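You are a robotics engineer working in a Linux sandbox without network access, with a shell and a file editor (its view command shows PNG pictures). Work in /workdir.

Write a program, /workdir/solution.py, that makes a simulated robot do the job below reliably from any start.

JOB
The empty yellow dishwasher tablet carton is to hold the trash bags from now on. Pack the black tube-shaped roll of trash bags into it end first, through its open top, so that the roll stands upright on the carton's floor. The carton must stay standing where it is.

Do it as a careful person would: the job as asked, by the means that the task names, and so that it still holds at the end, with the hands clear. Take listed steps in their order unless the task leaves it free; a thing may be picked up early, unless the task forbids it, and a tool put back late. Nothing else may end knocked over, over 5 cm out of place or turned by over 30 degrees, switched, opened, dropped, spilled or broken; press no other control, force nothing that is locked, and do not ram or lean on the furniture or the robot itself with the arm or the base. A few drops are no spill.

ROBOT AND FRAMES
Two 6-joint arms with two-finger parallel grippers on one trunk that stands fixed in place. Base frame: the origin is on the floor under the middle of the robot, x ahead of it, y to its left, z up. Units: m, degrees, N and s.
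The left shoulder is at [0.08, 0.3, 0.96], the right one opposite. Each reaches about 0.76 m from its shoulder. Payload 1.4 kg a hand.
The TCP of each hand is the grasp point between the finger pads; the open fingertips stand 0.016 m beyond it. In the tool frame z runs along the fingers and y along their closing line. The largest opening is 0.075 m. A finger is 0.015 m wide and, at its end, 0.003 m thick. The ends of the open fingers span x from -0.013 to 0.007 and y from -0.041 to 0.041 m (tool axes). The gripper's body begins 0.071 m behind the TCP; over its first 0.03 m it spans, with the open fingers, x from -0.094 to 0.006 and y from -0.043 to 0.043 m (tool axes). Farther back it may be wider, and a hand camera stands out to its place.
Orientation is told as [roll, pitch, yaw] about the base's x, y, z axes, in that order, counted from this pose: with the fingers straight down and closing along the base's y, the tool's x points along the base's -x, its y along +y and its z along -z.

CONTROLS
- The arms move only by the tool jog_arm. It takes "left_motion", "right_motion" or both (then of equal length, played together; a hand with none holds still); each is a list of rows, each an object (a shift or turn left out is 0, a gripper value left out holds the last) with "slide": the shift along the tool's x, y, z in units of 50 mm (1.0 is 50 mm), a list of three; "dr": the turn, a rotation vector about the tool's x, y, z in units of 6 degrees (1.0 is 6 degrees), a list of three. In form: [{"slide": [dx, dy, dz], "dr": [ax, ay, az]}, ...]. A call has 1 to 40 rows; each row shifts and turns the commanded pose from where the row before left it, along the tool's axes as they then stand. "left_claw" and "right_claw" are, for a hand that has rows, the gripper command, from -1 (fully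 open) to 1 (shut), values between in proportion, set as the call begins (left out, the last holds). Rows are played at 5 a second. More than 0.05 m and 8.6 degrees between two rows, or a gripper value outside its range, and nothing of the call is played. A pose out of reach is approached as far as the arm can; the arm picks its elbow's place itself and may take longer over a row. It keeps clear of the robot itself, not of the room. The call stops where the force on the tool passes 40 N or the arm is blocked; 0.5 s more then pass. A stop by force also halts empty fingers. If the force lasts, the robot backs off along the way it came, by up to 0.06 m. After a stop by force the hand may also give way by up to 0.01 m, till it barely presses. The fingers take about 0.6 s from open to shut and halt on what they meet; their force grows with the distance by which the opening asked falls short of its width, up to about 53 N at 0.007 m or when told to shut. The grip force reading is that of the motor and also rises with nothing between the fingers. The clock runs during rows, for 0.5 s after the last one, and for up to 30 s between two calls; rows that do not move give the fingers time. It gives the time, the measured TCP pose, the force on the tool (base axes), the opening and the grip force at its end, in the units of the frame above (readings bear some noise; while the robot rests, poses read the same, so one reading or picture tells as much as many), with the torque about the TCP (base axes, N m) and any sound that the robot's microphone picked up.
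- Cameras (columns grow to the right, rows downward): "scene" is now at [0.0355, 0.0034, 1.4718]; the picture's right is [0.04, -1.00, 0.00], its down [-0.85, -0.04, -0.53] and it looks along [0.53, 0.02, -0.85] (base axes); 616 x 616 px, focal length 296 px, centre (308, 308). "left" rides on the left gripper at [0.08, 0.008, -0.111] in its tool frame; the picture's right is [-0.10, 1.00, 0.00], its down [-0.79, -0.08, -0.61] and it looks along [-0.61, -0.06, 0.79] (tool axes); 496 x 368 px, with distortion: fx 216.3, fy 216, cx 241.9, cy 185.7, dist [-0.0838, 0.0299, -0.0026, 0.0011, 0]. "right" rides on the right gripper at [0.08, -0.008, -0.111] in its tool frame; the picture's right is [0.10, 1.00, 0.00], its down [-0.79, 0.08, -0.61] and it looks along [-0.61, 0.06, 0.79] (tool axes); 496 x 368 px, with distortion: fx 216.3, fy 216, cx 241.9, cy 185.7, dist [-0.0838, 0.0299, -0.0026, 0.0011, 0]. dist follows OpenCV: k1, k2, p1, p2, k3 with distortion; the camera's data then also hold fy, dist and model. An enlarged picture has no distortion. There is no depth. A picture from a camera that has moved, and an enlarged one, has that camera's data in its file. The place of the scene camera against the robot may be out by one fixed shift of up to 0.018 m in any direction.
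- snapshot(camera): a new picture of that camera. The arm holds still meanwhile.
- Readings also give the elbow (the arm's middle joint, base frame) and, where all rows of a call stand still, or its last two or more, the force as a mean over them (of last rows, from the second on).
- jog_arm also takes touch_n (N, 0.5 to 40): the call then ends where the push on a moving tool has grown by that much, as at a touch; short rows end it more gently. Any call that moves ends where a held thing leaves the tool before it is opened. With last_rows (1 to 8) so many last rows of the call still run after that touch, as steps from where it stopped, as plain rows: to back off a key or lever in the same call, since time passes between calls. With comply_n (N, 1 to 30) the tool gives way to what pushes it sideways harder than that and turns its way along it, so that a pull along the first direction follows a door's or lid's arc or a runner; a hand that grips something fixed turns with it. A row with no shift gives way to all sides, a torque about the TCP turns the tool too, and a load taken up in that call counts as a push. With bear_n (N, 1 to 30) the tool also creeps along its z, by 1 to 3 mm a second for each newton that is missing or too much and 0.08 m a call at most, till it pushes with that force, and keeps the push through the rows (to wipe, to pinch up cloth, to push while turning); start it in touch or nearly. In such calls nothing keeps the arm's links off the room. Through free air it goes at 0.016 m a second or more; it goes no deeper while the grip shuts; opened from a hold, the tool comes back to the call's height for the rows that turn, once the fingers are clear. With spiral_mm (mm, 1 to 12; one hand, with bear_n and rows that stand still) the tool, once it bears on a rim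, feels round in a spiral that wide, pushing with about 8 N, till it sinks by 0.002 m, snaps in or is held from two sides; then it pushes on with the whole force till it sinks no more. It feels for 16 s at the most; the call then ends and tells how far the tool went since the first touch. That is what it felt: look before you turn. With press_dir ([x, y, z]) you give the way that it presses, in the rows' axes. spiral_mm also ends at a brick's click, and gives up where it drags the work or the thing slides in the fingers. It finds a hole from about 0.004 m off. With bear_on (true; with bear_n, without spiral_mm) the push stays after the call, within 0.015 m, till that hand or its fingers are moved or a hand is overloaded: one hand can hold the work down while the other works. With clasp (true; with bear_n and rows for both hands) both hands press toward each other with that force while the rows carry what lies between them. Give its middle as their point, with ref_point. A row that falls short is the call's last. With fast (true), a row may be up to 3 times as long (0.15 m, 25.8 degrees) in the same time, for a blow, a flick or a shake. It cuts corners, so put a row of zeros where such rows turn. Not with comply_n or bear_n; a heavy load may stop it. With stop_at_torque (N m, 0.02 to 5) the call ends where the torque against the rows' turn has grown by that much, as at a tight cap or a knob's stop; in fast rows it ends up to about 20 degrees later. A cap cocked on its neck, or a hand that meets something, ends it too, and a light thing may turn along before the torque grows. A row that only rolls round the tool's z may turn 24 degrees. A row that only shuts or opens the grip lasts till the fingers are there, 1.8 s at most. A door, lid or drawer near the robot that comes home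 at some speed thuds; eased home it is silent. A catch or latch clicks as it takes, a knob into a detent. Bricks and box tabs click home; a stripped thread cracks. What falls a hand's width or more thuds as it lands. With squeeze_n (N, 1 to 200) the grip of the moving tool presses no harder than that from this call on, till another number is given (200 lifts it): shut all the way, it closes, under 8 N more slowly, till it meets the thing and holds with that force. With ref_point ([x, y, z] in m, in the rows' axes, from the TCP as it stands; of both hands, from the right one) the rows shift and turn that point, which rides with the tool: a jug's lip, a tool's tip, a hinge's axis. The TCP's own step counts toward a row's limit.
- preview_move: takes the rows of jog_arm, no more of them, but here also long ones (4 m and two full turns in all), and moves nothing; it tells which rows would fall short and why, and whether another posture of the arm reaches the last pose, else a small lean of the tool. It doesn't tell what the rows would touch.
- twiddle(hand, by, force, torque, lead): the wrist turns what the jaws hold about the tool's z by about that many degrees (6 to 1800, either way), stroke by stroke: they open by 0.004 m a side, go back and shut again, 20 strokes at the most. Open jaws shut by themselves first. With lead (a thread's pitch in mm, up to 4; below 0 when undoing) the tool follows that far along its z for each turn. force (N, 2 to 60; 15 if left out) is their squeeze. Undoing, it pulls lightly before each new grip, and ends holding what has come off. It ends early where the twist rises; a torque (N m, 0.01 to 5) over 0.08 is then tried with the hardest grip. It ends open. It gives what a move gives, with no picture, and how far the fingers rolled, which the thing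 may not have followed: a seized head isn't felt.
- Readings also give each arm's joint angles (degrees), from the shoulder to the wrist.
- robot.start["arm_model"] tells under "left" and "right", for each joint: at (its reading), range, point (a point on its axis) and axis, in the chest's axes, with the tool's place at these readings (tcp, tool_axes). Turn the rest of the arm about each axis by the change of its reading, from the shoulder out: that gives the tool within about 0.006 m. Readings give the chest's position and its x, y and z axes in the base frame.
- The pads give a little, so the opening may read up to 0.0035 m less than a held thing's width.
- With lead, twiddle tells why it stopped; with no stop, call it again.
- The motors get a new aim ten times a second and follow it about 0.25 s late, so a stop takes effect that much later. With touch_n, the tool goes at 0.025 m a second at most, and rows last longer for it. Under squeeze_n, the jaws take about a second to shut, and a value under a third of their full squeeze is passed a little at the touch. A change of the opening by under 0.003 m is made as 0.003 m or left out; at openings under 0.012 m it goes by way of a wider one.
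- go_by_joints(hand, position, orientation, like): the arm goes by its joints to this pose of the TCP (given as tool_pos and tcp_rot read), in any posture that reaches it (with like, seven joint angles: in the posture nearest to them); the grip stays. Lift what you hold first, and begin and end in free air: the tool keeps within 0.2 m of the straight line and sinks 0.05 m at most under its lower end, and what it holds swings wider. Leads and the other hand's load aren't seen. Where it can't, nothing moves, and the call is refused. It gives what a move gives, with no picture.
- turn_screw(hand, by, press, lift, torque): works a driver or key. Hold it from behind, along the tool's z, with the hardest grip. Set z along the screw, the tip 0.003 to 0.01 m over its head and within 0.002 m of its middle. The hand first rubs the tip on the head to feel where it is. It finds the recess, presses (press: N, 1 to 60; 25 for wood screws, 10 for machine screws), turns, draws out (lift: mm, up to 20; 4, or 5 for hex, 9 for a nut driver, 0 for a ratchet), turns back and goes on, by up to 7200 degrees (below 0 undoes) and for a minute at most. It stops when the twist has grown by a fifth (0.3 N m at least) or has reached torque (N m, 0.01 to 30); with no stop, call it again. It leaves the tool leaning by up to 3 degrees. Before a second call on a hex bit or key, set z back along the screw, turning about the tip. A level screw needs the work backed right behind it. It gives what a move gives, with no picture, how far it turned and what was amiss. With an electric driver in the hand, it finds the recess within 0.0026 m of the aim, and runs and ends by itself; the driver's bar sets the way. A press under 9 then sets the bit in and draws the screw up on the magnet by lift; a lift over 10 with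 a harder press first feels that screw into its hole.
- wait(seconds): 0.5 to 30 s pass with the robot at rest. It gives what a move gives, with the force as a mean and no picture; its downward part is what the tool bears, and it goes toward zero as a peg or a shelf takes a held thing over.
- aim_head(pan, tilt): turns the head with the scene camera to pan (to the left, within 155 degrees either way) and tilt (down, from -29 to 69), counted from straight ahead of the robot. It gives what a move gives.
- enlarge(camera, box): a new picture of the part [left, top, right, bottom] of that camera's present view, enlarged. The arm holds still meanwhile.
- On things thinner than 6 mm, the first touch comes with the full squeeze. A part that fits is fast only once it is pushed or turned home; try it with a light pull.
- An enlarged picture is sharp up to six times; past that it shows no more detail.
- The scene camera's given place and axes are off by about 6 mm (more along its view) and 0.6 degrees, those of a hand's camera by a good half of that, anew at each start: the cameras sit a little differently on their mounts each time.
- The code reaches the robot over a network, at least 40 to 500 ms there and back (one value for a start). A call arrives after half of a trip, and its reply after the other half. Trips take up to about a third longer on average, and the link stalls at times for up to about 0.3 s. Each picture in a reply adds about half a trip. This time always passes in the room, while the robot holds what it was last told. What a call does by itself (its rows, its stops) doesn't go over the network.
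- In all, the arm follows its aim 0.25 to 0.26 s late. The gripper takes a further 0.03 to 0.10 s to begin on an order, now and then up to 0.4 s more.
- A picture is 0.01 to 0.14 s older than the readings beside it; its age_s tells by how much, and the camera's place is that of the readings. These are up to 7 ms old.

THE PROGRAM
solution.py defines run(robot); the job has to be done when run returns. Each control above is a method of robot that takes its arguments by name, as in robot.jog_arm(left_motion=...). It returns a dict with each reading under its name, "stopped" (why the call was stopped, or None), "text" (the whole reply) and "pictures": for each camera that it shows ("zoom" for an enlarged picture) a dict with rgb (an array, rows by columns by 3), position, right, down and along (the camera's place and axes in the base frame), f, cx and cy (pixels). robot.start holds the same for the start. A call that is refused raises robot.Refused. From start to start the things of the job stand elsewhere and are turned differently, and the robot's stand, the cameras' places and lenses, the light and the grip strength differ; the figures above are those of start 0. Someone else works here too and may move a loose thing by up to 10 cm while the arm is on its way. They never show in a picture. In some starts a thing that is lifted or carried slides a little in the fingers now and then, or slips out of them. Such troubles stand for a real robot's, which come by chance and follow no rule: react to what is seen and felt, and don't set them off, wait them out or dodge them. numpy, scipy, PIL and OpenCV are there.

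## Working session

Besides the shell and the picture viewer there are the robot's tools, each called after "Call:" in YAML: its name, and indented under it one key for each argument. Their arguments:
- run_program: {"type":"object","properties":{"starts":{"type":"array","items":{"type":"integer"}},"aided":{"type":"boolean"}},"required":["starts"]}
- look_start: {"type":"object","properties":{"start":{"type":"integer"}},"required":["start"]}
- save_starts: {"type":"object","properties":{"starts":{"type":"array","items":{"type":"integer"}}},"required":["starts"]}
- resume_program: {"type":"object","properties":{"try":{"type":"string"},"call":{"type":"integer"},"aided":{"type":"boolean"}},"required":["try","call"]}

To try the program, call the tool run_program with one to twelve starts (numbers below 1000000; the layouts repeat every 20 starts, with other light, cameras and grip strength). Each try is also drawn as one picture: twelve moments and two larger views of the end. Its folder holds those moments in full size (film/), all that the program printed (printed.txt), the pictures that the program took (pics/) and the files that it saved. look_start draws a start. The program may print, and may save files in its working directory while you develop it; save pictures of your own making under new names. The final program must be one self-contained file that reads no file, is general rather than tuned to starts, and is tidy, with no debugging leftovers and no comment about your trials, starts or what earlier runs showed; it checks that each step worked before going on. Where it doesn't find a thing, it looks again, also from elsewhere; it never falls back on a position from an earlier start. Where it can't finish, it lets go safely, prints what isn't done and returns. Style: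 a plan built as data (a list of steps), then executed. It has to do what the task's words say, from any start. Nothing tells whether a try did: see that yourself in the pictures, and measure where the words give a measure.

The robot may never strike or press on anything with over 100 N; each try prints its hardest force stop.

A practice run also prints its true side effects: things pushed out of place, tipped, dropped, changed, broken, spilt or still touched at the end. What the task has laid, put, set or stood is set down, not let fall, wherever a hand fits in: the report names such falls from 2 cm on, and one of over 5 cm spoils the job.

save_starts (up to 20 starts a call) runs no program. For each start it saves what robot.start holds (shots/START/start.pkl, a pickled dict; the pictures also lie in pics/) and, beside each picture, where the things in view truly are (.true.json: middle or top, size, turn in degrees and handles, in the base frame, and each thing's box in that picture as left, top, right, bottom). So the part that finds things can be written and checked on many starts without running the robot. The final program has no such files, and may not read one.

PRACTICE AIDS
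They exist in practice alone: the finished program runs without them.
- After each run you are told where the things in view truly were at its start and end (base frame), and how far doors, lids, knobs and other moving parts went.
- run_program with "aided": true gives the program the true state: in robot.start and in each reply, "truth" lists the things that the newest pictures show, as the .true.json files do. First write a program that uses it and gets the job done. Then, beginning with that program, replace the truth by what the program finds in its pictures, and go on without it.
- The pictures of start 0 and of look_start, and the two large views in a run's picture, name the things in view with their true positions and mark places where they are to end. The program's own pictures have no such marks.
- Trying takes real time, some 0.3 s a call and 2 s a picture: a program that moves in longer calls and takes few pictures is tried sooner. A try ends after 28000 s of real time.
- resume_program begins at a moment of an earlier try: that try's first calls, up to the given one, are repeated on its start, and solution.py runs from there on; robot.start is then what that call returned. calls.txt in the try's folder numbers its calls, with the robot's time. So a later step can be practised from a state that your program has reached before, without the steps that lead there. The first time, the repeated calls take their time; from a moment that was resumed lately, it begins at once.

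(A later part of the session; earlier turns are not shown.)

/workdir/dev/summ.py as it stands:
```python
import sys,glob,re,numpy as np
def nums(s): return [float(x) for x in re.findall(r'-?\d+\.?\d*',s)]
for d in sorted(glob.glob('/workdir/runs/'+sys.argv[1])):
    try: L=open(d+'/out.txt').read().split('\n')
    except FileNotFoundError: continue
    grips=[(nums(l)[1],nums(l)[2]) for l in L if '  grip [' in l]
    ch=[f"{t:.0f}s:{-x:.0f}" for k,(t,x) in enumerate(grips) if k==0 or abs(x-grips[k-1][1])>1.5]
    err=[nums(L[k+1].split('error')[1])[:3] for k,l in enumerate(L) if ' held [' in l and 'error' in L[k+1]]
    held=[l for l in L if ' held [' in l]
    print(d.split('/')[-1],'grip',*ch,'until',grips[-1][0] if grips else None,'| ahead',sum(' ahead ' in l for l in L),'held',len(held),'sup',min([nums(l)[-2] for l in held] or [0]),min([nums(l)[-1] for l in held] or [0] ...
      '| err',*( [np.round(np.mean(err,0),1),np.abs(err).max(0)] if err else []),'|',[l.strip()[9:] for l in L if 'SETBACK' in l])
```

Call:
run_program:
  starts: [400,402,403,404,405,406,407,409,410,412,413,418]

```text
start 400: the program ran to its end; ended at 89 s after 65 calls; force stops 0; side effects: none; picture: runs/009_start400/film.png
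truly, at the start (base frame, m): roll of trash bags middle [0.434, 0.14, 1.005], turned -46.0 degrees; tab box top [0.429, 0.007, 0.913], turned 129.0 degrees; dishwasher tablet box middle [0.429, 0.007, 0.997], turned 129.0 degrees; potato middle [0.635, 0.185, 0.939], turned -70.0 degrees; cucumber end middle [0.625, 0.085, 0.933], turned -90.0 degrees; spoon middle [0.655, 0.297, 0.919], turned -10.0 degrees; side plate middle [0.663, 0.44, 0.92], turned -90.0 degrees; wide utensil drawer middle [0.515, 0.518, 0.756], slid to 0.0 (shut 0.0, open 0.42); mug middle [0.605, -0.29, 0.957], turned -130.0 degrees; plastic board middle [0.68, 0.11, 0.915], turned -90.0 degrees; potato middle [0.71, 0.165, 0.939], turned -20.0 degrees; carrot top middle [0.65, 0.04, 0.933], turned -90.0 degrees
truly, at the end (base frame, m): roll of trash bags middle [0.416, 0.022, 1.008], turned -50.0 degrees; tab box top [0.429, 0.007, 0.913], turned 129.0 degrees; mug middle [0.605, -0.29, 0.957], turned -130.0 degrees; dishwasher tablet box middle [0.429, 0.007, 0.997], turned 129.0 degrees
truly, parts that move: wide utensil drawer slides from 0 (shut) to 420 (open) mm: 0 at the start, 0 to 0 on the way, 0 at the end; cutlery drawer slides from 0 (shut) to 420 (open) mm: 0 at the start, 0 to 0 on the way, 0 at the end
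Done: the roll stands in the carton.

start 402: the program ran to its end; ended at 89 s after 69 calls; force stops 0; side effects: none; picture: runs/009_start402/film.png
truly, at the start (base frame, m): roll of trash bags middle [0.485, 0.121, 1.005], turned -49.0 degrees; tab box top [0.422, -0.085, 0.913], turned -47.0 degrees; dishwasher tablet box middle [0.422, -0.085, 0.997], turned -47.0 degrees; cutlery drawer middle [0.569, -0.147, 0.758], slid to 0.0 (shut 0.0, open 0.42); wide utensil drawer middle [0.565, 0.468, 0.756], slid to 0.0 (shut 0.0, open 0.42); mug middle [0.655, -0.34, 0.957], turned -130.0 degrees; tumbler middle [0.66, -0.135, 0.956], turned -90.0 degrees; potato middle [0.685, 0.135, 0.939], turned -70.0 degrees; side plate middle [0.713, 0.39, 0.92], turned -90.0 degrees; spoon middle [0.705, 0.247, 0.919], turned -10.0 degrees; mug middle [0.73, -0.22, 0.957], turned 140.0 degrees
truly, at the end (base frame, m): roll of trash bags middle [0.414, -0.071, 1.008], turned -74.0 degrees; tab box top [0.422, -0.085, 0.913], turned -47.0 degrees; dishwasher tablet box middle [0.422, -0.085, 0.997], turned -47.0 degrees; mug middle [0.655, -0.34, 0.957], turned -130.0 degrees
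truly, parts that move: cutlery drawer slides from 0 (shut) to 420 (open) mm: 0 at the start, 0 to 0 on the way, 0 at the end; wide utensil drawer slides from 0 (shut) to 420 (open) mm: 0 at the start, 0 to 0 on the way, 0 at the end
Done: the roll stands in the carton.

start 403: the program ran to its end; ended at 280 s after 233 calls; force stops 0; side effects: none; picture: runs/009_start403/film.png
truly, at the start (base frame, m): roll of trash bags middle [0.447, 0.099, 1.005], turned -7.0 degrees; tab box top [0.553, -0.061, 0.913], turned 9.0 degrees; dishwasher tablet box middle [0.553, -0.061, 0.997], turned 9.0 degrees; cutlery drawer middle [0.619, -0.147, 0.758], slid to 0.0 (shut 0.0, open 0.42); wide utensil drawer middle [0.615, 0.468, 0.756], slid to 0.0 (shut 0.0, open 0.42); mug middle [0.705, -0.34, 0.957], turned -130.0 degrees; tumbler middle [0.71, -0.135, 0.956], turned -90.0 degrees
truly, at the end (base frame, m): roll of trash bags middle [0.488, 0.067, 1.005], turned -3.0 degrees; tab box top [0.553, -0.061, 0.913], turned 9.0 degrees; dishwasher tablet box middle [0.553, -0.061, 0.997], turned 9.0 degrees
truly, parts that move: cutlery drawer slides from 0 (shut) to 420 (open) mm: 0 at the start, 0 to 0 on the way, 0 at the end; wide utensil drawer slides from 0 (shut) to 420 (open) mm: 0 at the start, 0 to 0 on the way, 0 at the end
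Could not carry the roll over the carton: the carton is out of this hand's reach.
Could not carry the roll over the carton: the carton is out of this hand's reach.
Could not carry the roll over the carton: the carton is out of this hand's reach.
Could not carry the roll over the carton: the carton is out of this hand's reach.
Could not carry the roll over the carton: the carton is out of this hand's reach.
Could not carry the roll over the carton: the carton is out of this hand's reach.
Not done: the roll does not stand in the carton.

start 404: the program ran to its end; ended at 123 s after 69 calls; force stops 0; side effects: none; picture: runs/009_start404/film.png
truly, at the start (base frame, m): roll of trash bags middle [0.46, 0.25, 1.005], turned 174.0 degrees; tab box top [0.506, -0.098, 0.913], turned -10.0 degrees; dishwasher tablet box middle [0.506, -0.098, 0.997], turned -10.0 degrees; wide utensil drawer middle [0.565, 0.468, 0.756], slid to 0.0 (shut 0.0, open 0.42); cutlery drawer middle [0.569, -0.147, 0.758], slid to 0.0 (shut 0.0, open 0.42); mug middle [0.655, -0.34, 0.957], turned -130.0 degrees; tumbler middle [0.66, -0.135, 0.956], turned -90.0 degrees; side plate middle [0.713, 0.39, 0.92], turned -90.0 degrees; mug middle [0.73, -0.22, 0.957], turned 140.0 degrees
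truly, at the end (base frame, m): roll of trash bags middle [0.49, -0.093, 1.008], turned 138.0 degrees; tab box top [0.506, -0.098, 0.913], turned -10.0 degrees; dishwasher tablet box middle [0.506, -0.098, 0.997], turned -10.0 degrees
truly, parts that move: wide utensil drawer slides from 0 (shut) to 420 (open) mm: 0 at the start, 0 to 0 on the way, 0 at the end; cutlery drawer slides from 0 (shut) to 420 (open) mm: 0 at the start, 0 to 0 on the way, 0 at the end
Done: the roll stands in the carton.

start 405: the program ran to its end; ended at 96 s after 66 calls; force stops 0; side effects: none; picture: runs/009_start405/film.png
truly, at the start (base frame, m): roll of trash bags middle [0.563, 0.018, 1.005], turned -94.0 degrees; tab box top [0.476, -0.06, 0.913], turned -90.0 degrees; cutlery drawer middle [0.569, -0.197, 0.758], slid to 0.0 (shut 0.0, open 0.42); dishwasher tablet box middle [0.476, -0.06, 0.997], turned -90.0 degrees; wide utensil drawer middle [0.565, 0.418, 0.756], slid to 0.0 (shut 0.0, open 0.42); mug middle [0.655, -0.39, 0.957], turned -130.0 degrees; tumbler middle [0.66, -0.185, 0.956], turned -90.0 degrees; side plate middle [0.713, 0.34, 0.92], turned -90.0 degrees; potato middle [0.685, 0.085, 0.939], turned -70.0 degrees; mug middle [0.73, -0.27, 0.957], turned 140.0 degrees; spoon middle [0.705, 0.197, 0.919], turned -10.0 degrees
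truly, at the end (base frame, m): roll of trash bags middle [0.475, -0.048, 1.008], turned -50.0 degrees; dishwasher tablet box middle [0.476, -0.06, 0.997], turned -90.0 degrees
truly, parts that move: cutlery drawer slides from 0 (shut) to 420 (open) mm: 0 at the start, 0 to 0 on the way, 0 at the end; wide utensil drawer slides from 0 (shut) to 420 (open) mm: 0 at the start, 0 to 0 on the way, 0 at the end
Done: the roll stands in the carton.

start 406: the program ran to its end; ended at 117 s after 64 calls; force stops 0; side effects: none; picture: runs/009_start406/film.png
truly, at the start (base frame, m): roll of trash bags middle [0.508, 0.3, 1.005], turned -47.0 degrees; tab box top [0.539, 0.057, 0.913], turned 80.0 degrees; dishwasher tablet box middle [0.539, 0.057, 0.997], turned 80.0 degrees; cutlery drawer middle [0.569, -0.097, 0.758], slid to 0.0 (shut 0.0, open 0.42); mug middle [0.655, -0.29, 0.957], turned -130.0 degrees; wide utensil drawer middle [0.565, 0.518, 0.756], slid to 0.0 (shut 0.0, open 0.42); potato middle [0.685, 0.185, 0.939], turned -70.0 degrees; tumbler middle [0.66, -0.085, 0.956], turned -90.0 degrees; spoon middle [0.705, 0.297, 0.919], turned -10.0 degrees; side plate middle [0.713, 0.44, 0.92], turned -90.0 degrees
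truly, at the end (base frame, m): roll of trash bags middle [0.54, 0.066, 1.008], turned -74.0 degrees; tab box top [0.539, 0.057, 0.913], turned 80.0 degrees; dishwasher tablet box middle [0.539, 0.057, 0.997], turned 80.0 degrees; mug middle [0.655, -0.29, 0.957], turned -130.0 degrees
truly, parts that move: cutlery drawer slides from 0 (shut) to 420 (open) mm: 0 at the start, 0 to 0 on the way, 0 at the end; wide utensil drawer slides from 0 (shut) to 420 (open) mm: 0 at the start, 0 to 0 on the way, 0 at the end
Done: the roll stands in the carton.

start 407: the program ran to its end; ended at 96 s after 66 calls; force stops 0; side effects: none; picture: runs/009_start407/film.png
truly, at the start (base frame, m): roll of trash bags middle [0.454, 0.072, 1.005], turned 62.0 degrees; dishwasher tablet box middle [0.422, -0.141, 0.997], turned -127.0 degrees; cutlery drawer middle [0.569, -0.197, 0.758], slid to 0.0 (shut 0.0, open 0.42); wide utensil drawer middle [0.565, 0.418, 0.756], slid to 0.0 (shut 0.0, open 0.42); mug middle [0.655, -0.39, 0.957], turned -130.0 degrees; tumbler middle [0.66, -0.185, 0.956], turned -90.0 degrees; side plate middle [0.713, 0.34, 0.92], turned -90.0 degrees; potato middle [0.685, 0.085, 0.939], turned -70.0 degrees; mug middle [0.73, -0.27, 0.957], turned 140.0 degrees; spoon middle [0.705, 0.197, 0.919], turned -10.0 degrees
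truly, at the end (base frame, m): roll of trash bags middle [0.418, -0.14, 1.008], turned 43.0 degrees; dishwasher tablet box middle [0.422, -0.141, 0.997], turned -127.0 degrees
truly, parts that move: cutlery drawer slides from 0 (shut) to 420 (open) mm: 0 at the start, 0 to 0 on the way, 0 at the end; wide utensil drawer slides from 0 (shut) to 420 (open) mm: 0 at the start, 0 to 0 on the way, 0 at the end
Done: the roll stands in the carton.

start 409: the program ran to its end; ended at 84 s after 68 calls; force stops 0; side effects: none; picture: runs/009_start409/film.png
truly, at the start (base frame, m): roll of trash bags middle [0.538, 0.203, 1.005], turned -47.0 degrees; tab box top [0.414, -0.074, 0.913], turned -114.0 degrees; dishwasher tablet box middle [0.414, -0.074, 0.997], turned -114.0 degrees; cutlery drawer middle [0.569, -0.097, 0.758], slid to 0.0 (shut 0.0, open 0.42); wide utensil drawer middle [0.565, 0.518, 0.756], slid to 0.0 (shut 0.0, open 0.42); mug middle [0.655, -0.29, 0.957], turned -130.0 degrees; potato middle [0.685, 0.185, 0.939], turned -70.0 degrees; tumbler middle [0.66, -0.085, 0.956], turned -90.0 degrees; cucumber end middle [0.675, 0.085, 0.933], turned -90.0 degrees; spoon middle [0.705, 0.297, 0.919], turned -10.0 degrees; side plate middle [0.713, 0.44, 0.92], turned -90.0 degrees
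truly, at the end (base frame, m): roll of trash bags middle [0.424, -0.064, 1.008], turned -80.0 degrees; dishwasher tablet box middle [0.414, -0.074, 0.997], turned -114.0 degrees
truly, parts that move: cutlery drawer slides from 0 (shut) to 420 (open) mm: 0 at the start, 0 to 0 on the way, 0 at the end; wide utensil drawer slides from 0 (shut) to 420 (open) mm: 0 at the start, 0 to 0 on the way, 0 at the end
Done: the roll stands in the carton.

start 410: the program ran to its end; ended at 87 s after 69 calls; force stops 0; side effects: none; picture: runs/009_start410/film.png
truly, at the start (base frame, m): roll of trash bags middle [0.533, 0.205, 1.005], turned -150.0 degrees; tab box top [0.471, -0.096, 0.913], turned -79.0 degrees; dishwasher tablet box middle [0.471, -0.096, 0.997], turned -79.0 degrees; cutlery drawer middle [0.619, -0.197, 0.758], slid to 0.0 (shut 0.0, open 0.42); wide utensil drawer middle [0.615, 0.418, 0.756], slid to 0.0 (shut 0.0, open 0.42); mug middle [0.705, -0.39, 0.957], turned -130.0 degrees; tumbler middle [0.71, -0.185, 0.956], turned -90.0 degrees
truly, at the end (base frame, m): roll of trash bags middle [0.472, -0.078, 1.008], turned 177.0 degrees; dishwasher tablet box middle [0.471, -0.096, 0.997], turned -79.0 degrees
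truly, parts that move: cutlery drawer slides from 0 (shut) to 420 (open) mm: 0 at the start, 0 to 0 on the way, 0 at the end; wide utensil drawer slides from 0 (shut) to 420 (open) mm: 0 at the start, 0 to 0 on the way, 0 at the end
Done: the roll stands in the carton.

start 412: the program ran to its end; ended at 80 s after 64 calls; force stops 0; side effects: none; picture: runs/009_start412/film.png
truly, at the start (base frame, m): roll of trash bags middle [0.431, 0.132, 1.005], turned 154.0 degrees; tab box top [0.452, -0.055, 0.913], turned -167.0 degrees; dishwasher tablet box middle [0.452, -0.055, 0.997], turned -167.0 degrees; cutlery drawer middle [0.569, -0.147, 0.758], slid to 0.0 (shut 0.0, open 0.42); wide utensil drawer middle [0.565, 0.468, 0.756], slid to 0.0 (shut 0.0, open 0.42); mug middle [0.655, -0.34, 0.957], turned -130.0 degrees; tumbler middle [0.66, -0.135, 0.956], turned -90.0 degrees; potato middle [0.685, 0.135, 0.939], turned -70.0 degrees; side plate middle [0.713, 0.39, 0.92], turned -90.0 degrees; spoon middle [0.705, 0.247, 0.919], turned -10.0 degrees; mug middle [0.73, -0.22, 0.957], turned 140.0 degrees
truly, at the end (base frame, m): roll of trash bags middle [0.441, -0.054, 1.008], turned 132.0 degrees; tab box top [0.452, -0.055, 0.913], turned -167.0 degrees; dishwasher tablet box middle [0.452, -0.055, 0.997], turned -167.0 degrees; mug middle [0.655, -0.34, 0.957], turned -130.0 degrees
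truly, parts that move: cutlery drawer slides from 0 (shut) to 420 (open) mm: 0 at the start, 0 to 0 on the way, 0 at the end; wide utensil drawer slides from 0 (shut) to 420 (open) mm: 0 at the start, 0 to 0 on the way, 0 at the end
Done: the roll stands in the carton.

start 413: the program ran to its end; ended at 105 s after 65 calls; force stops 0; side effects: none; picture: runs/009_start413/film.png
truly, at the start (base frame, m): roll of trash bags middle [0.551, 0.244, 1.005], turned -68.0 degrees; tab box top [0.46, -0.025, 0.913], turned -130.0 degrees; dishwasher tablet box middle [0.46, -0.025, 0.997], turned -130.0 degrees; cutlery drawer middle [0.569, -0.097, 0.758], slid to 0.0 (shut 0.0, open 0.42); wide utensil drawer middle [0.565, 0.518, 0.756], slid to 0.0 (shut 0.0, open 0.42); mug middle [0.655, -0.29, 0.957], turned -130.0 degrees; potato middle [0.685, 0.185, 0.939], turned -70.0 degrees; tumbler middle [0.66, -0.085, 0.956], turned -90.0 degrees; cucumber end middle [0.675, 0.085, 0.933], turned -90.0 degrees; spoon middle [0.705, 0.297, 0.919], turned -10.0 degrees; side plate middle [0.713, 0.44, 0.92], turned -90.0 degrees
truly, at the end (base frame, m): roll of trash bags middle [0.462, -0.023, 1.008], turned -101.0 degrees; dishwasher tablet box middle [0.46, -0.025, 0.997], turned -130.0 degrees
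truly, parts that move: cutlery drawer slides from 0 (shut) to 420 (open) mm: 0 at the start, 0 to 0 on the way, 0 at the end; wide utensil drawer slides from 0 (shut) to 420 (open) mm: 0 at the start, 0 to 0 on the way, 0 at the end
Done: the roll stands in the carton.

start 418: the program ran to its end; ended at 105 s after 81 calls; force stops 0; side effects: none; picture: runs/009_start418/film.png
truly, at the start (base frame, m): roll of trash bags middle [0.416, 0.123, 1.005], turned -158.0 degrees; tab box top [0.382, -0.132, 0.913], turned 68.0 degrees; wide utensil drawer middle [0.515, 0.418, 0.756], slid to 0.0 (shut 0.0, open 0.42); dishwasher tablet box middle [0.382, -0.132, 0.997], turned 68.0 degrees; side plate middle [0.663, 0.34, 0.92], turned -90.0 degrees; mug middle [0.605, -0.39, 0.957], turned -130.0 degrees; potato middle [0.635, 0.085, 0.939], turned -70.0 degrees; spoon middle [0.655, 0.197, 0.919], turned -10.0 degrees
truly, at the end (base frame, m): roll of trash bags middle [0.386, -0.123, 1.008], turned 173.0 degrees; tab box top [0.382, -0.132, 0.913], turned 68.0 degrees; dishwasher tablet box middle [0.382, -0.132, 0.997], turned 68.0 degrees; mug middle [0.605, -0.39, 0.957], turned -130.0 degrees; tumbler middle [0.61, -0.185, 0.956], turned -90.0 degrees
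truly, parts that move: wide utensil drawer slides from 0 (shut) to 420 (open) mm: 0 at the start, 0 to 0 on the way, 0 at the end; cutlery drawer slides from 0 (shut) to 420 (open) mm: 0 at the start, 0 to 0 on the way, 0 at the end
Done: the roll stands in the carton.
```

```bash
cd /workdir && head -75 runs/009_start403/out.txt; python dev/summ.py '009*'
```

```text
  0   0.0 == clear the hands
  2   5.9 left move [ 319.1  299.5 1240.4] err [-0.9 -0.4  0.4] [-0.1  0.1  0.1] lag [-0.9 -0.3  0.4] 75.00
  3  10.8 right move [ 319.3 -299.7 1238.9] err [-0.7  0.4 -1.1] [-0.2  0.2  0.2] lag [-0.7  0.1 -1.1] 75.00
  3  10.8 == find the carton
  6  11.9 carton [548.6 -62.5 905.2] 0.36 0.90
  6  11.9 == find the roll
  8  11.9 roll [449.6  96.5 904.2] 0.73 0.59
  8  11.9 == choose a hand
  8  11.9 hand left -0.00 0.01
  8  11.9 == bring the hand in front of the roll
  9  16.5 left move [ 347.2  153.4 1235. ] err [ 2.2  2.3 -5. ] [-0.3  0.9 -0.2] lag [ 1.3  2.5 -4.6] 75.00
 10  16.5   carton moved [ 0. -0.  0.] 0.91
 12  16.5 roll [450.1  97.  904.3] 0.73 0.58
 13  20.0 left move [ 343.7  147.4 1110.5] err [-1.3 -3.7  5.5] [ 0.4 -0.5 -0.2] lag [ 0.1 -1.2  0.9] 75.00
 14  20.0   carton moved [ 0. -0.  0.] 0.90
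 16  20.0 roll [450.1  97.  904.2] 0.72 0.57
 17  20.0 fingers [1.6 0.8 1.5] 0.96
 18  20.0 ahead [  1.9   4.7 121. ] [ 1.6 -2.2  8.4] [ 2.1  3.1 -0. ] 0.87 0.70
 19  24.1 left move [ 400.6  122.1 1075.9] err [-2.   1.1 -4.1] [ 0.1  0.2 -0. ] lag [-2.9  0.2 -4.3] 75.00
 20  24.1 ahead [-20.3   3.4  55.2] [ 0.2  2.7 -4.8] [-0.4 -0.9 -0. ] 0.92 0.60
 20  24.1 == bring the fingers round the roll
 21  26.8 left move [ 451.8   94.3 1081.5] err [ 0.5 -1.3  1.5] [-0.3  0.4 -0. ] lag [-3.1 -0.8 -3.7] 75.00
 22  26.8 ahead [-15.4   2.5  -3.6] [-1.2  1.4 -4. ] [-0.4 -0.8  0. ] 0.92 0.70
 23  28.4 left move [ 454.7   94.5 1091.1] err [ 3.3 -1.  11.1] [-0.3 -1.5  0.1] lag [-0.6 -1.5  6.4] 75.00
 24  29.6 left move [ 452.3   96.3 1079.4] err [ 0.9  0.8 -0.6] [ 0.1 -0.4  0.2] lag [ 0.5 -0.7  5.7] 75.00
 25  29.6 ahead [-21.5  -0.5  -1.8] [-0.8 -0.  -0.1] [ 0.  -0.1  0. ] 0.91 0.64
 25  29.6 == take hold of the roll
 27  32.0   grip [-21.8   0.3  -1.6] [0.4 0.2] 0.86
 27  32.0 == lift the roll
 28  35.7 left move [ 453.    97.1 1255.1] err [  1.    0.6 -29.9] [-0.   5.1  0. ] lag [  0.1   0.1 -25.4] 50.70
 29  36.9 left move [ 453.2   98.  1285.9] err [1.2 1.5 0.9] [-0.1  0.1  0. ] lag [  1.7   1.4 -24.5] 50.70
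 30  36.9   grip [-21.7   0.3  -1.6] [0.4 0.2] 0.81
 30  36.9 == carry the roll over the carton
 31  36.9   carton moved [-0.  0.  0.] 0.91
 31  36.9 SETBACK carry the roll over the carton the carton is out of this hand's reach
 31  36.9 == clear the hands
 33  39.8 right move [ 320.7 -299.5 1237.2] err [ 0.7  0.6 -2.8] [-0.1  0.6  0.2] lag [ 0.4  0.4 -4.9] 75.00
 34  41.8 left move [ 451.5   95.2 1203.6] err [-0.1 -1.  -4.7] [-0.   1.3 -0.2] lag [  1.6   0.2 -29.1] 50.70
 35  41.8   grip [-21.8   0.3  -1.6] [0.4 0.2] 0.89
 36  44.4 left move [ 448.    97.1 1114. ] err [-3.6  0.9  5.8] [-0.2 -0.7  0.1] lag [ -2.    1.1 -24.2] 50.70
 37  47.4 left move [ 451.9   95.2 1080.8] err [ 0.3 -1.  17.6] [-0.2 -3.  -0. ] lag [-2.   0.3 -6.6] 50.70
 39  50.8 left move [ 453.3   94.6 1121.5] err [ 0.9 -0.5 -4.1] [ 0.1 -0.1 -0. ] lag [-0.6 -0.3 -5.9] 74.60
 40  54.2 left move [ 319.8  299.8 1248.6] err [-0.2 -0.1  8.6] [-0.2 -1.5  0.5] lag [-1.1 -0.8  2.7] 74.60
 40  54.2 == find the carton
 43  55.3 carton [548.7 -62.5 909.9] 0.00 0.91
 43  55.3 == find the roll
 45  55.3 roll [ 289.  -509.5  909. ] 0.29 0.29
 46  55.3 roll [557.4 577.2 910.2] 0.35 0.33
 47  55.3 roll [455.7  91.5 905.9] 0.73 0.59
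 47  55.3 == choose a hand
 47  55.3 hand left -0.00 0.01
 47  55.3 == bring the hand in front of the roll
 48  61.1 left move [ 353.3  148.7 1234.5] err [ 2.   2.2 -5.5] [-0.5  1.2 -0.2] lag [ 0.7  2.1 -2.8] 74.60
 49  61.1   carton moved [ 0. -0.  0.] 0.91
 51  61.1 roll [ 289.  -509.7  909.1] 0.32 0.29
 52  61.1 roll [455.6  91.5 905.9] 0.72 0.59
 53  65.4 left move [ 348.8  145.1 1108.1] err [-2.5 -1.4  3.1] [ 0.3 -0.   0. ] lag [-1.7  0.7  0.3] 74.60
 54  65.4   carton moved [-0. -0.  0.] 0.91
 56  65.4 roll [455.7  91.5 905.9] 0.75 0.58
 57  65.4 ahead [ -1.8   2.9 124.2] [ 2.9 -2.3  8.7] [ 2.1  2.8 -0. ] 0.86 0.70
 58  69.0 left move [ 408.4  117.1 1074.7] err [-0.4  0.9 -5.3] [ 0.2  0.2 -0.3] lag [-3.   2.2 -5.8] 74.60
 59  69.0 ahead [-21.1   2.5  52.8] [-0.4  3.  -5.2] [-0.4 -0.7 -0. ] 0.91 0.58
 59  69.0 == bring the fingers round the roll
 60  71.6 left move [ 459.    88.6 1082.5] err [ 1.5 -1.9  2.5] [-0.2  0.2 -0.1] lag [-2.4  0.2 -4.1] 74.60
 61  72.7 left move [ 459.8   89.1 1084.6] err [ 2.3 -1.4  4.6] [-0.3 -0.3  0. ] lag [-0.  -1.2  0.5] 74.60
 62  73.7 left move [ 457.2   89.6 1077.9] err [-0.3 -0.9 -2.1] [ 0.1 -0.1  0. ] lag [-0.3 -2.1 -1.6] 74.60
 63  73.7 ahead [-19.8   2.1  -3.2] [-1.   2.  -3.5] [-0.4 -0.8  0. ] 0.94 0.68
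 63  73.7 == take hold of the roll
 65  76.1   grip [-19.4   0.3  -2.7] [-0.4 -0.8] 0.86
 65  76.1 == lift the roll
 66  79.8 left move [ 457.9   88.3 1261.7] err [  0.7  -0.2 -23.3] [-0.   3.9  0.1] lag [ -0.2  -1.6 -25.3] 50.70
 67  81.1 left move [ 458.4   88.8 1285.6] err [1.2 0.3 0.6] [-0.  -0.2  0.1] lag [  0.9  -1.4 -24.7] 50.70
 68  81.1   grip [-19.3   0.3  -2.7] [-0.4 -0.8] 0.75
 68  81.1 == carry the roll over the carton
 69  81.1   carton moved [-0.  0.  0.] 0.91
009_start400 grip 31s:18 until 66.5 | ahead 3 held 5 sup 0.58 0.75 | err | []
009_start402 grip 35s:22 40s:16 until 67.5 | ahead 5 held 4 sup 0.54 0.79 | err | []
009_start403 grip 32s:22 76s:19 122s:22 128s:21 212s:16 217s:18 257s:20 until 266.4 | ahead 21 held 0 sup 0 0 | err | ["SETBACK carry the roll over the carton the carton is out of this hand's reach", "SETBACK carry the roll over the carton the carton is out of this hand's reach", " SETBACK carry the roll over the carton the carton is out of this hand's reach", " SETBACK carry the roll over the carton the carton is out of this hand's reach", " SETBACK carry the roll over the carton the carton is out of this hand's reach", " SETBACK carry the roll over the carton the carton is out of this hand's reach"]
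009_start404 grip 40s:17 until 95.6 | ahead 3 held 5 sup 0.54 0.66 | err | []
009_start405 grip 34s:20 until 73.5 | ahead 3 held 5 sup 0.47 0.71 | err | []
009_start406 grip 46s:23 84s:18 90s:14 until 89.7 | ahead 3 held 4 sup 0.55 0.54 | err | []
009_start407 grip 37s:24 until 73.0 | ahead 4 held 4 sup 0.56 0.51 | err | []
009_start409 grip 30s:16 until 63.6 | ahead 3 held 5 sup 0.52 0.59 | err | []
009_start410 grip 29s:18 until 65.8 | ahead 3 held 5 sup 0.44 0.86 | err | []
009_start412 grip 30s:23 until 59.8 | ahead 4 held 4 sup 0.6 0.75 | err | []
009_start413 grip 36s:18 52s:5 until 80.0 | ahead 3 held 5 sup 0.6 0.63 | err | []
009_start418 grip 36s:19 64s:16 77s:9 until 81.7 | ahead 3 held 6 sup 0.5 0.66 | err | []
```

```bash
cd /workdir && for d in runs/009*; do echo $d $(grep -m1 -B1 'choose a hand' $d/out.txt | head -1); done; python dev/summ.py '00[678]*' | cut -c1-110; cat runs/009_start413/out.txt | sed -n '22,200p'
```

```text
runs/009_start400 9 11.2 roll [425.7 136.3 905.8] 0.71 0.57
runs/009_start402 8 11.9 roll [477. 141.9 904.4] 0.77 0.61
runs/009_start403 8 11.9 roll [449.6 96.5 904.2] 0.73 0.59
runs/009_start404 8 13.4 roll [462.3 251.3 906.2] 0.76 0.61
runs/009_start405 8 12.7 roll [564.8 27.6 905.6] 0.88 0.58
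runs/009_start406 8 13.5 roll [489.6 305. 905.8] 0.79 0.66
runs/009_start407 8 12.3 roll [443.9 60.2 907.1] 0.80 0.52
runs/009_start409 8 11.7 roll [540.6 186.9 904.2] 0.79 0.60
runs/009_start410 8 11.7 roll [530.5 210.4 903. ] 0.87 0.66
runs/009_start412 8 11.8 roll [422.5 135. 908.1] 0.66 0.53
runs/009_start413 8 12.8 roll [556.4 245.2 905.2] 0.81 0.64
runs/009_start418 10 11.2 roll [419.5 120.7 907.1] 0.79 0.54
006_start2 grip 44s:16 54s:21 61s:23 83s:16 89s:19 until 88.9 | ahead 4 held 6 sup 0.48 0.36 | err [-2.4  0.3 
006_start46 grip 38s:15 49s:4 73s:1 until 73.2 | ahead 4 held 6 sup 0.67 0.62 | err [ 1.3  0.2 -0.1] [1.8 0.8 
007_start200 grip 44s:14 53s:11 until 73.8 | ahead 4 held 5 sup 0.56 0.26 | err [ 1.1 -5.3  0.4] [ 2.4 10.4  1
007_start201 grip 44s:15 89s:19 until 88.6 | ahead 3 held 5 sup 0.58 0.32 | err [ 0.5 -0.3 -1.2] [1.  1.2 2.7]
007_start203 grip 46s:16 until 87.1 | ahead 4 held 5 sup 0.54 0.58 | err [-0.1  2.1 -0.9] [0.6 2.6 1.3] | []
007_start205 grip until None | ahead 0 held 0 sup 0 0 | err | []
007_start208 grip 53s:16 111s:15 119s:18 until 118.6 | ahead 4 held 8 sup 0.54 0.25 | err [-1.2 -0.2 -0.7] [3.
007_start211 grip 47s:16 until 79.3 | ahead 5 held 5 sup 0.53 0.45 | err [-0.6 -0.4 -0.8] [1.  0.9 1.5] | []
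007_start212 grip 52s:17 until 96.5 | ahead 4 held 5 sup 0.55 0.49 | err [-0.6 -0.5 -0.7] [1.2 0.9 1.4] | []
007_start214 grip 42s:18 until 78.1 | ahead 4 held 5 sup 0.52 0.36 | err [-0.2 -0.2 -1.2] [2.1 2.5 1.5] | []
007_start216 grip 60s:19 until 92.7 | ahead 6 held 4 sup 0.38 0.23 | err [-3.9 -2.8 -2.9] [8.9 7.8 5.3] | []
007_start217 grip 48s:16 until 79.7 | ahead 5 held 5 sup 0.54 0.38 | err [ 0.3  1.9 -0.8] [1.  7.8 2.2] | []
007_start218 grip 48s:16 until 88.2 | ahead 5 held 5 sup 0.59 0.28 | err [-5.3  4.6 -1.7] [7.5 6.2 3. ] | []
007_start219 grip 51s:16 56s:14 113s:17 until 112.7 | ahead 5 held 9 sup 0.5 0.12 | err [-13.2  -5.3  -4.1] [1
008_start300 grip 87s:26 until 122.8 | ahead 9 held 6 sup 0.63 0.68 | err | ['SETBACK bring the fingers round 
008_start301 grip 36s:18 until 76.9 | ahead 3 held 4 sup 0.59 0.66 | err | []
008_start303 grip 29s:17 until 37.8 | ahead 3 held 0 sup 0 0 | err | ["SETBACK carry the roll over the carton 
008_start305 grip 37s:19 until 70.5 | ahead 3 held 4 sup 0.58 0.67 | err | []
008_start308 grip 35s:21 until 62.8 | ahead 4 held 4 sup 0.73 0.78 | err | []
008_start314 grip 32s:21 until 72.5 | ahead 3 held 6 sup 0.55 0.53 | err | []
008_start316 grip 36s:16 until 79.9 | ahead 3 held 5 sup 0.43 0.83 | err | []
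008_start319 grip 31s:19 until 63.0 | ahead 3 held 4 sup 0.42 0.61 | err | []
 21  33.0 left move [ 558.6  245.9 1079.1] err [ 0.2  0.9 -0.9] [-0.1  0.5 -0.1] lag [-3.   1.3 -4.3] 75.10
 22  33.0 ahead [-19.6  -0.2  -3.3] [-2.5  1.  -2.2] [-0.6 -1.3 -0. ] 0.87 0.71
 22  33.0 == take hold of the roll
 24  36.0   grip [-17.8  -0.1  -3.4] [ 0.4 -1.4] 0.87
 24  36.0 == lift the roll
 25  40.4 left move [ 564.1  244.7 1263. ] err [  4.4  -0.2 -22. ] [-0.1  4.1  0.5] lag [  0.8   0.8 -25.8] 50.20
 26  41.8 left move [ 560.3  244.9 1286. ] err [0.6 0.  1. ] [-0.1 -0.2  0. ] lag [  1.4   0.7 -24.8] 50.20
 27  41.8   grip [-17.3  -0.1  -3.4] [ 0.4 -1.4] 0.93
 27  41.8 == carry the roll over the carton
 28  41.8   carton moved [-0. -0. -0.] 0.96
 29  47.1 left move [ 466.6  -26.5 1292.3] err [ 2.2 -1.1 -0.3] [ 0.3  0.1 -0.3] lag [  2.3  -0.  -25.9] 50.00
 29  47.1 == bring the other hand's camera alongside
 30  52.5 right move [ 370.2 -154.6 1122. ] err [ 0.4 -0.6  4.3] [-0.   0.1  0. ] lag [ 0.4 -1.3  3.1] 75.10
 30  52.5 == line the roll up with the opening
 31  52.5   grip [-4.6 -0.2 -3.1] [ 0.4 -1.4] 0.91
 32  52.5   carton moved [-0.2 -0.1 -0. ] 0.96
 33  52.5   watch [ 0.5  1.4 10.9] [-0.4 -2.6 -1.2] 0.81
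 33  52.5 held [  2.5  -2.9 195.2] [ 0.7 -1. ] surprise [-4.5  1.3 -1.2] 1 [0.68 0.63]
 34  57.6 left move [ 463.8  -27.9 1288.4] err [-0.4 -2.5  2. ] [-0.  -0.2  0.2] lag [  0.3  -1.8 -24.4] 50.00
 35  58.9 left move [ 465.9  -25.4 1288.2] err [ 1.7 -0.  -0.2] [-0.1 -0.2  0.1] lag [  1.9  -1.8 -24.6] 50.00
 36  60.1 left move [ 464.5  -25.5 1286.1] err [ 0.3 -0.1 -2.1] [ 0.1  0.6 -0. ] lag [  2.1  -1.9 -26.7] 50.00
 37  60.1   grip [-4.5 -0.2 -3.1] [ 0.4 -1.4] 0.91
 38  60.1   carton moved [-0. -0. -0.] 0.94
 39  60.1   watch [ 0.1 -0.4 -0.1] [ 0.1  0.  -0.1] 0.84
 39  60.1 held [  2.1  -2.5 189.7] [0.3 0.4] surprise [-0.7 -1.4  0. ] 1 [0.66 0.66]
 40  64.2 left move [ 465.5  -25.8 1284. ] err [ 1.3 -0.4  1.6] [0.  0.3 0.2] lag [  2.1  -1.8 -26.1] 50.00
 41  64.2   grip [-4.1 -0.2 -3.1] [ 0.4 -1.4] 0.91
 42  64.2   carton moved [-0.  0. -0.] 0.95
 43  64.2   watch [ 0.1  0.3 -0.1] [-0.2 -0.   0. ] 0.85
 43  64.2 held [ -1.7   0.8 187.6] [0.3 0.2] surprise [ 1.5 -0.7  0.2] 1 [0.60 0.64]
 43  64.2 == lower the roll into the carton
 44  69.3 left move [ 467.4  -27.6 1238.7] err [ 3.2 -2.2 -7.1] [-0.   0.9 -0.1] lag [  4.6  -3.4 -34. ] 50.00
 45  69.3   grip [-4.1 -0.2 -3.1] [ 0.4 -1.4] 0.87
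 46  69.3   carton moved [ 0.1 -0.  -0. ] 0.96
 47  69.3   watch [0.3 0.1 0.1] [ 0.2 -0.1 -0.1] 0.83
 47  69.3 held [  0.7   0.  142.3] [-0.7  0.6] surprise [ 0.1 -0.6  0.2] 1 [0.87 0.93]
 48  74.7 left move [ 463.5  -24.4 1201.5] err [-0.8  1.   0.7] [ 0.   0.3 -0.7] lag [  3.2  -1.5 -34.1] 50.00
 49  74.7   grip [-4.1 -0.2 -3.1] [ 0.4 -1.4] 0.88
 50  74.7   carton moved [ 0.1  0.  -0. ] 0.95
 51  74.7   watch [-0.1  0.   0.2] [-0.1 -0.1  0. ] 0.85
 51  74.7 held [  1.4  -3.6 104.6] [-1.   0.4] surprise [ 0.6  0.5 -0.4] 1 [0.95 0.80]
 52  80.0 left move [ 464.   -24.9 1153.1] err [-0.4  0.5  2.3] [ 0.2 -0.3 -0.3] lag [  2.4   0.4 -32.5] 50.00
 53  80.0   grip [-4.1 -0.2 -3.1] [ 0.4 -1.4] 0.87
 54  83.5 left move [ 461.9  -24.6 1122. ] err [-2.5  0.8 11.1] [ 0.3 -1.1 -0.1] lag [ -1.1   2.3 -22. ] 50.00
 55  85.6 left move [ 463.8  -25.1 1101.8] err [-0.6  0.3 -0.1] [-0.1 -0.2  0.4] lag [ -2.    2.9 -22. ] 50.00
 56  86.8 left move [ 464.3  -25.6 1099.8] err [-0.1 -0.2  0.9] [-0.1 -0.1  0.1] lag [ -2.2   2.7 -21. ] 50.00
 56  86.8 lowest 3.00 [0.  0.3 3.9]
 58  86.8 == let go of the roll
 60  91.8 left move [ 469.4  -29.6 1152. ] err [ 2.7 -2.3  0.8] [ 0.1 -1.1 -0. ] lag [ 2.9 -1.3 -8.8] 75.10
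 61  95.8 left move [ 319.2  298.4 1248.6] err [-0.8 -1.5  8.6] [-0.4 -0.2  0.1] lag [ 1.9 -0.8 -0.4] 75.10
 61  95.8 == check that the roll stands in the carton
 62  95.8   carton moved [ 0.  0. -0.] 0.97
 63  95.8   watch [-0.1  0.1 -0.2] [ 0.   0.  -0.2] 0.87
 63  95.8 end [-2.4  0.   0.1] [ 0.2 -0.2] [0.86 0.69] [0.50 0.33]
 63  95.8 == clear the hands
 65 104.9 right move [ 321.2 -296.6 1238.9] err [ 1.2  3.5 -1.1] [-0.5 -0.4 -0.1] lag [ 0.9  3.2 -1.8] 75.10
```

```bash
cd /workdir && grep -h lowest runs/00[89]*/out.txt; grep -h ' end ' runs/009*/out.txt; grep -h -A3 'take hold' runs/009*/out.txt | grep grip | head -20;  grep -h -B1 'take hold' runs/009*/out.txt | grep ahead | head -20
```

```text
114 127.9 lowest 18.59 [-18.3   0.6  18.8]
 54  83.8 lowest 10.06 [-17.5  -0.6  10.5]
 57  76.3 lowest 12.26 [-11.6  -0.6  12.3]
 61  68.2 lowest 13.53 [12.8  0.8 15. ]
 69  78.0 lowest 14.60 [-15.8   0.8  14.6]
 58  86.7 lowest 8.84 [9.2 0.1 9.9]
 52  69.0 lowest 12.53 [-1.  0. 13.]
 56  72.1 lowest 10.15 [-17.9  -0.3  10.8]
 60  72.8 lowest 9.29 [-17.    0.6   8.1]
 60 102.9 lowest 9.97 [14.9  0.2  9.8]
 57  79.4 lowest 13.47 [-10.8   0.3  13.7]
 55  96.7 lowest 7.47 [-6.8 -1.4  6.7]
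 57  78.4 lowest 17.61 [-4.3 -0.7 17.5]
 59  68.8 lowest 9.40 [-6.7 -0.2 10.1]
 60  71.0 lowest 11.17 [-15.1  -0.2  12.3]
 55  64.6 lowest 17.29 [ 9.1 -0.1 19.1]
 56  86.8 lowest 3.00 [0.  0.3 3.9]
 72  87.7 lowest 3.00 [-8.7  1.8  4.4]
 63  80.1 end [-18.3  -1.2   1.6] [-0.3  0.2] [0.81 0.94] [0.40 0.59]
 67  80.8 end [-15.6   3.    0.5] [-0.1  0.3] [0.85 0.85] [0.47 0.46]
 67 113.4 end [30.2 -1.7  0.9] [ 0.9 -0.2] [0.56 0.66] [0.38 0.57]
 64  88.0 end [-11.5  -1.    0.4] [-0.2  0.1] [0.92 0.84] [0.46 0.34]
 62 106.6 end [-10.3  -1.8   1.7] [0.5 0.2] [0.72 0.95] [0.55 0.51]
 64  87.5 end [ 0.7 -1.2  0.4] [ 0.1 -0.8] [0.84 0.89] [0.48 0.33]
 66  76.7 end [-12.7   2.6   0.3] [0.1 0.3] [0.73 0.67] [0.50 0.36]
 67  78.9 end [-17.8   4.4   0.3] [0.1 0.2] [0.91 0.98] [0.47 0.53]
 62  72.5 end [ 9.4 -4.1 -0.1] [0.6 0.2] [1.00 0.91] [0.47 0.38]
 63  95.8 end [-2.4  0.   0.1] [ 0.2 -0.2] [0.86 0.69] [0.50 0.33]
 79  96.4 end [-10.9   1.3   0.2] [0.3 0.1] [0.92 0.74] [0.59 0.37]
 25  30.9   grip [-17.6   0.4  -3.1] [ 1.  -1.3] 0.93
 31  35.1   grip [-22.2   0.3  -1.9] [ 0.3 -0.5] 0.95
 27  32.0   grip [-21.8   0.3  -1.6] [0.4 0.2] 0.86
 65  76.1   grip [-19.4   0.3  -2.7] [-0.4 -0.8] 0.86
105 122.5   grip [-22.5   0.2  -2.5] [ 0.1 -0.6] 0.85
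147 170.1   grip [-20.6   0.3  -2. ] [ 0.  -0.4] 0.83
181 211.8   grip [-15.6   0.4  -5. ] [ 0.2 -0.5] 0.82
219 256.8   grip [-19.9   0.4  -3.3] [ 0.5 -1.1] 0.89
 24  40.0   grip [-17.2  -0.6  -2.5] [-0.5 -0.1] 0.89
 24  33.8   grip [-20.5  -1.1  -4.1] [-0.7 -0.9] 0.83
 28  45.9   grip [-22.8  -0.7  -2.4] [ 0.1 -1.2] 0.87
 29  36.8   grip [-24.4   0.6  -3.1] [ 0.1 -0.1] 0.77
 26  29.6   grip [-16.4   0.4  -4.6] [1.  0.8] 0.93
 25  28.8   grip [-18.2  -0.4  -2.3] [ 0.1 -0.6] 0.90
 27  29.9   grip [-23.4  -0.1  -2.2] [ 0.3 -0.2] 0.87
 24  36.0   grip [-17.8  -0.1  -3.4] [ 0.4 -1.4] 0.87
 31  36.1   grip [-19.4   0.1  -1.4] [-0.2 -0.8] 0.81
 23  28.3 ahead [-17.4   1.1  -2.9] [-0.5  1.3 -2.8] [-1.6 -0.4  0. ] 0.94 0.77
 29  32.7 ahead [-22.3  -0.7  -2.1] [0.3 0.2 0. ] [0. 0. 0.] 0.95 0.74
 25  29.6 ahead [-21.5  -0.5  -1.8] [-0.8 -0.  -0.1] [ 0.  -0.1  0. ] 0.91 0.64
 63  73.7 ahead [-19.8   2.1  -3.2] [-1.   2.  -3.5] [-0.4 -0.8  0. ] 0.94 0.68
103 120.0 ahead [-22.5   0.3  -2.6] [-0.6  0.   0.3] [-0.1 -0.3  0. ] 0.92 0.67
145 167.7 ahead [-20.7   1.   -2.1] [0.1 1.2 0.1] [-0.1 -0.2  0. ] 0.92 0.67
179 209.3 ahead [-16.9   0.5  -4.5] [-0.4  1.6 -3.5] [-0.4 -0.8  0. ] 0.93 0.72
217 254.4 ahead [-20.1  -1.2  -3.1] [-2.   0.7 -2.5] [-0.5 -0.9  0. ] 0.93 0.71
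 22  36.6 ahead [-17.4   0.6  -2.4] [-0.7 -0.1 -2.4] [ 0. -0.  0.] 0.89 0.74
 22  31.1 ahead [-20.6  -0.9  -3.8] [-0.8  1.7  0.3] [-0.6 -0.7 -0. ] 0.79 0.57
 26  42.4 ahead [-22.2  -3.2  -1.8] [-0.8 -2.9 -1.3] [ 0.7 -1.1 -0. ] 0.87 0.72
 27  34.1 ahead [-23.2  -0.1  -2.3] [-0.3  0.3  0.1] [0.6 0.7 0. ] 0.72 0.59
 24  27.1 ahead [-17.1  -2.   -4.2] [-3.7 -1.  -3.4] [-0.4  0.8  0. ] 0.93 0.77
 23  26.3 ahead [-18.2   0.5  -2.2] [-1.2  0.9 -2.9] [-0.6  0.2  0. ] 0.92 0.76
 25  27.6 ahead [-22.6   0.4  -2.4] [-0.6  1.   0.4] [-0.3 -0.2  0. ] 0.92 0.67
 22  33.0 ahead [-19.6  -0.2  -3.3] [-2.5  1.  -2.2] [-0.6 -1.3 -0. ] 0.87 0.71
 29  33.6 ahead [-18.3   0.7  -1.8] [-0.7  1.1 -3.4] [-0.3 -0.4  0. ] 0.95 0.74
```

```bash
cd /workdir && python dev/kept.py 400 4 009_start413:grip,beside,above,end1,end2 
```

```text
(no output)
```

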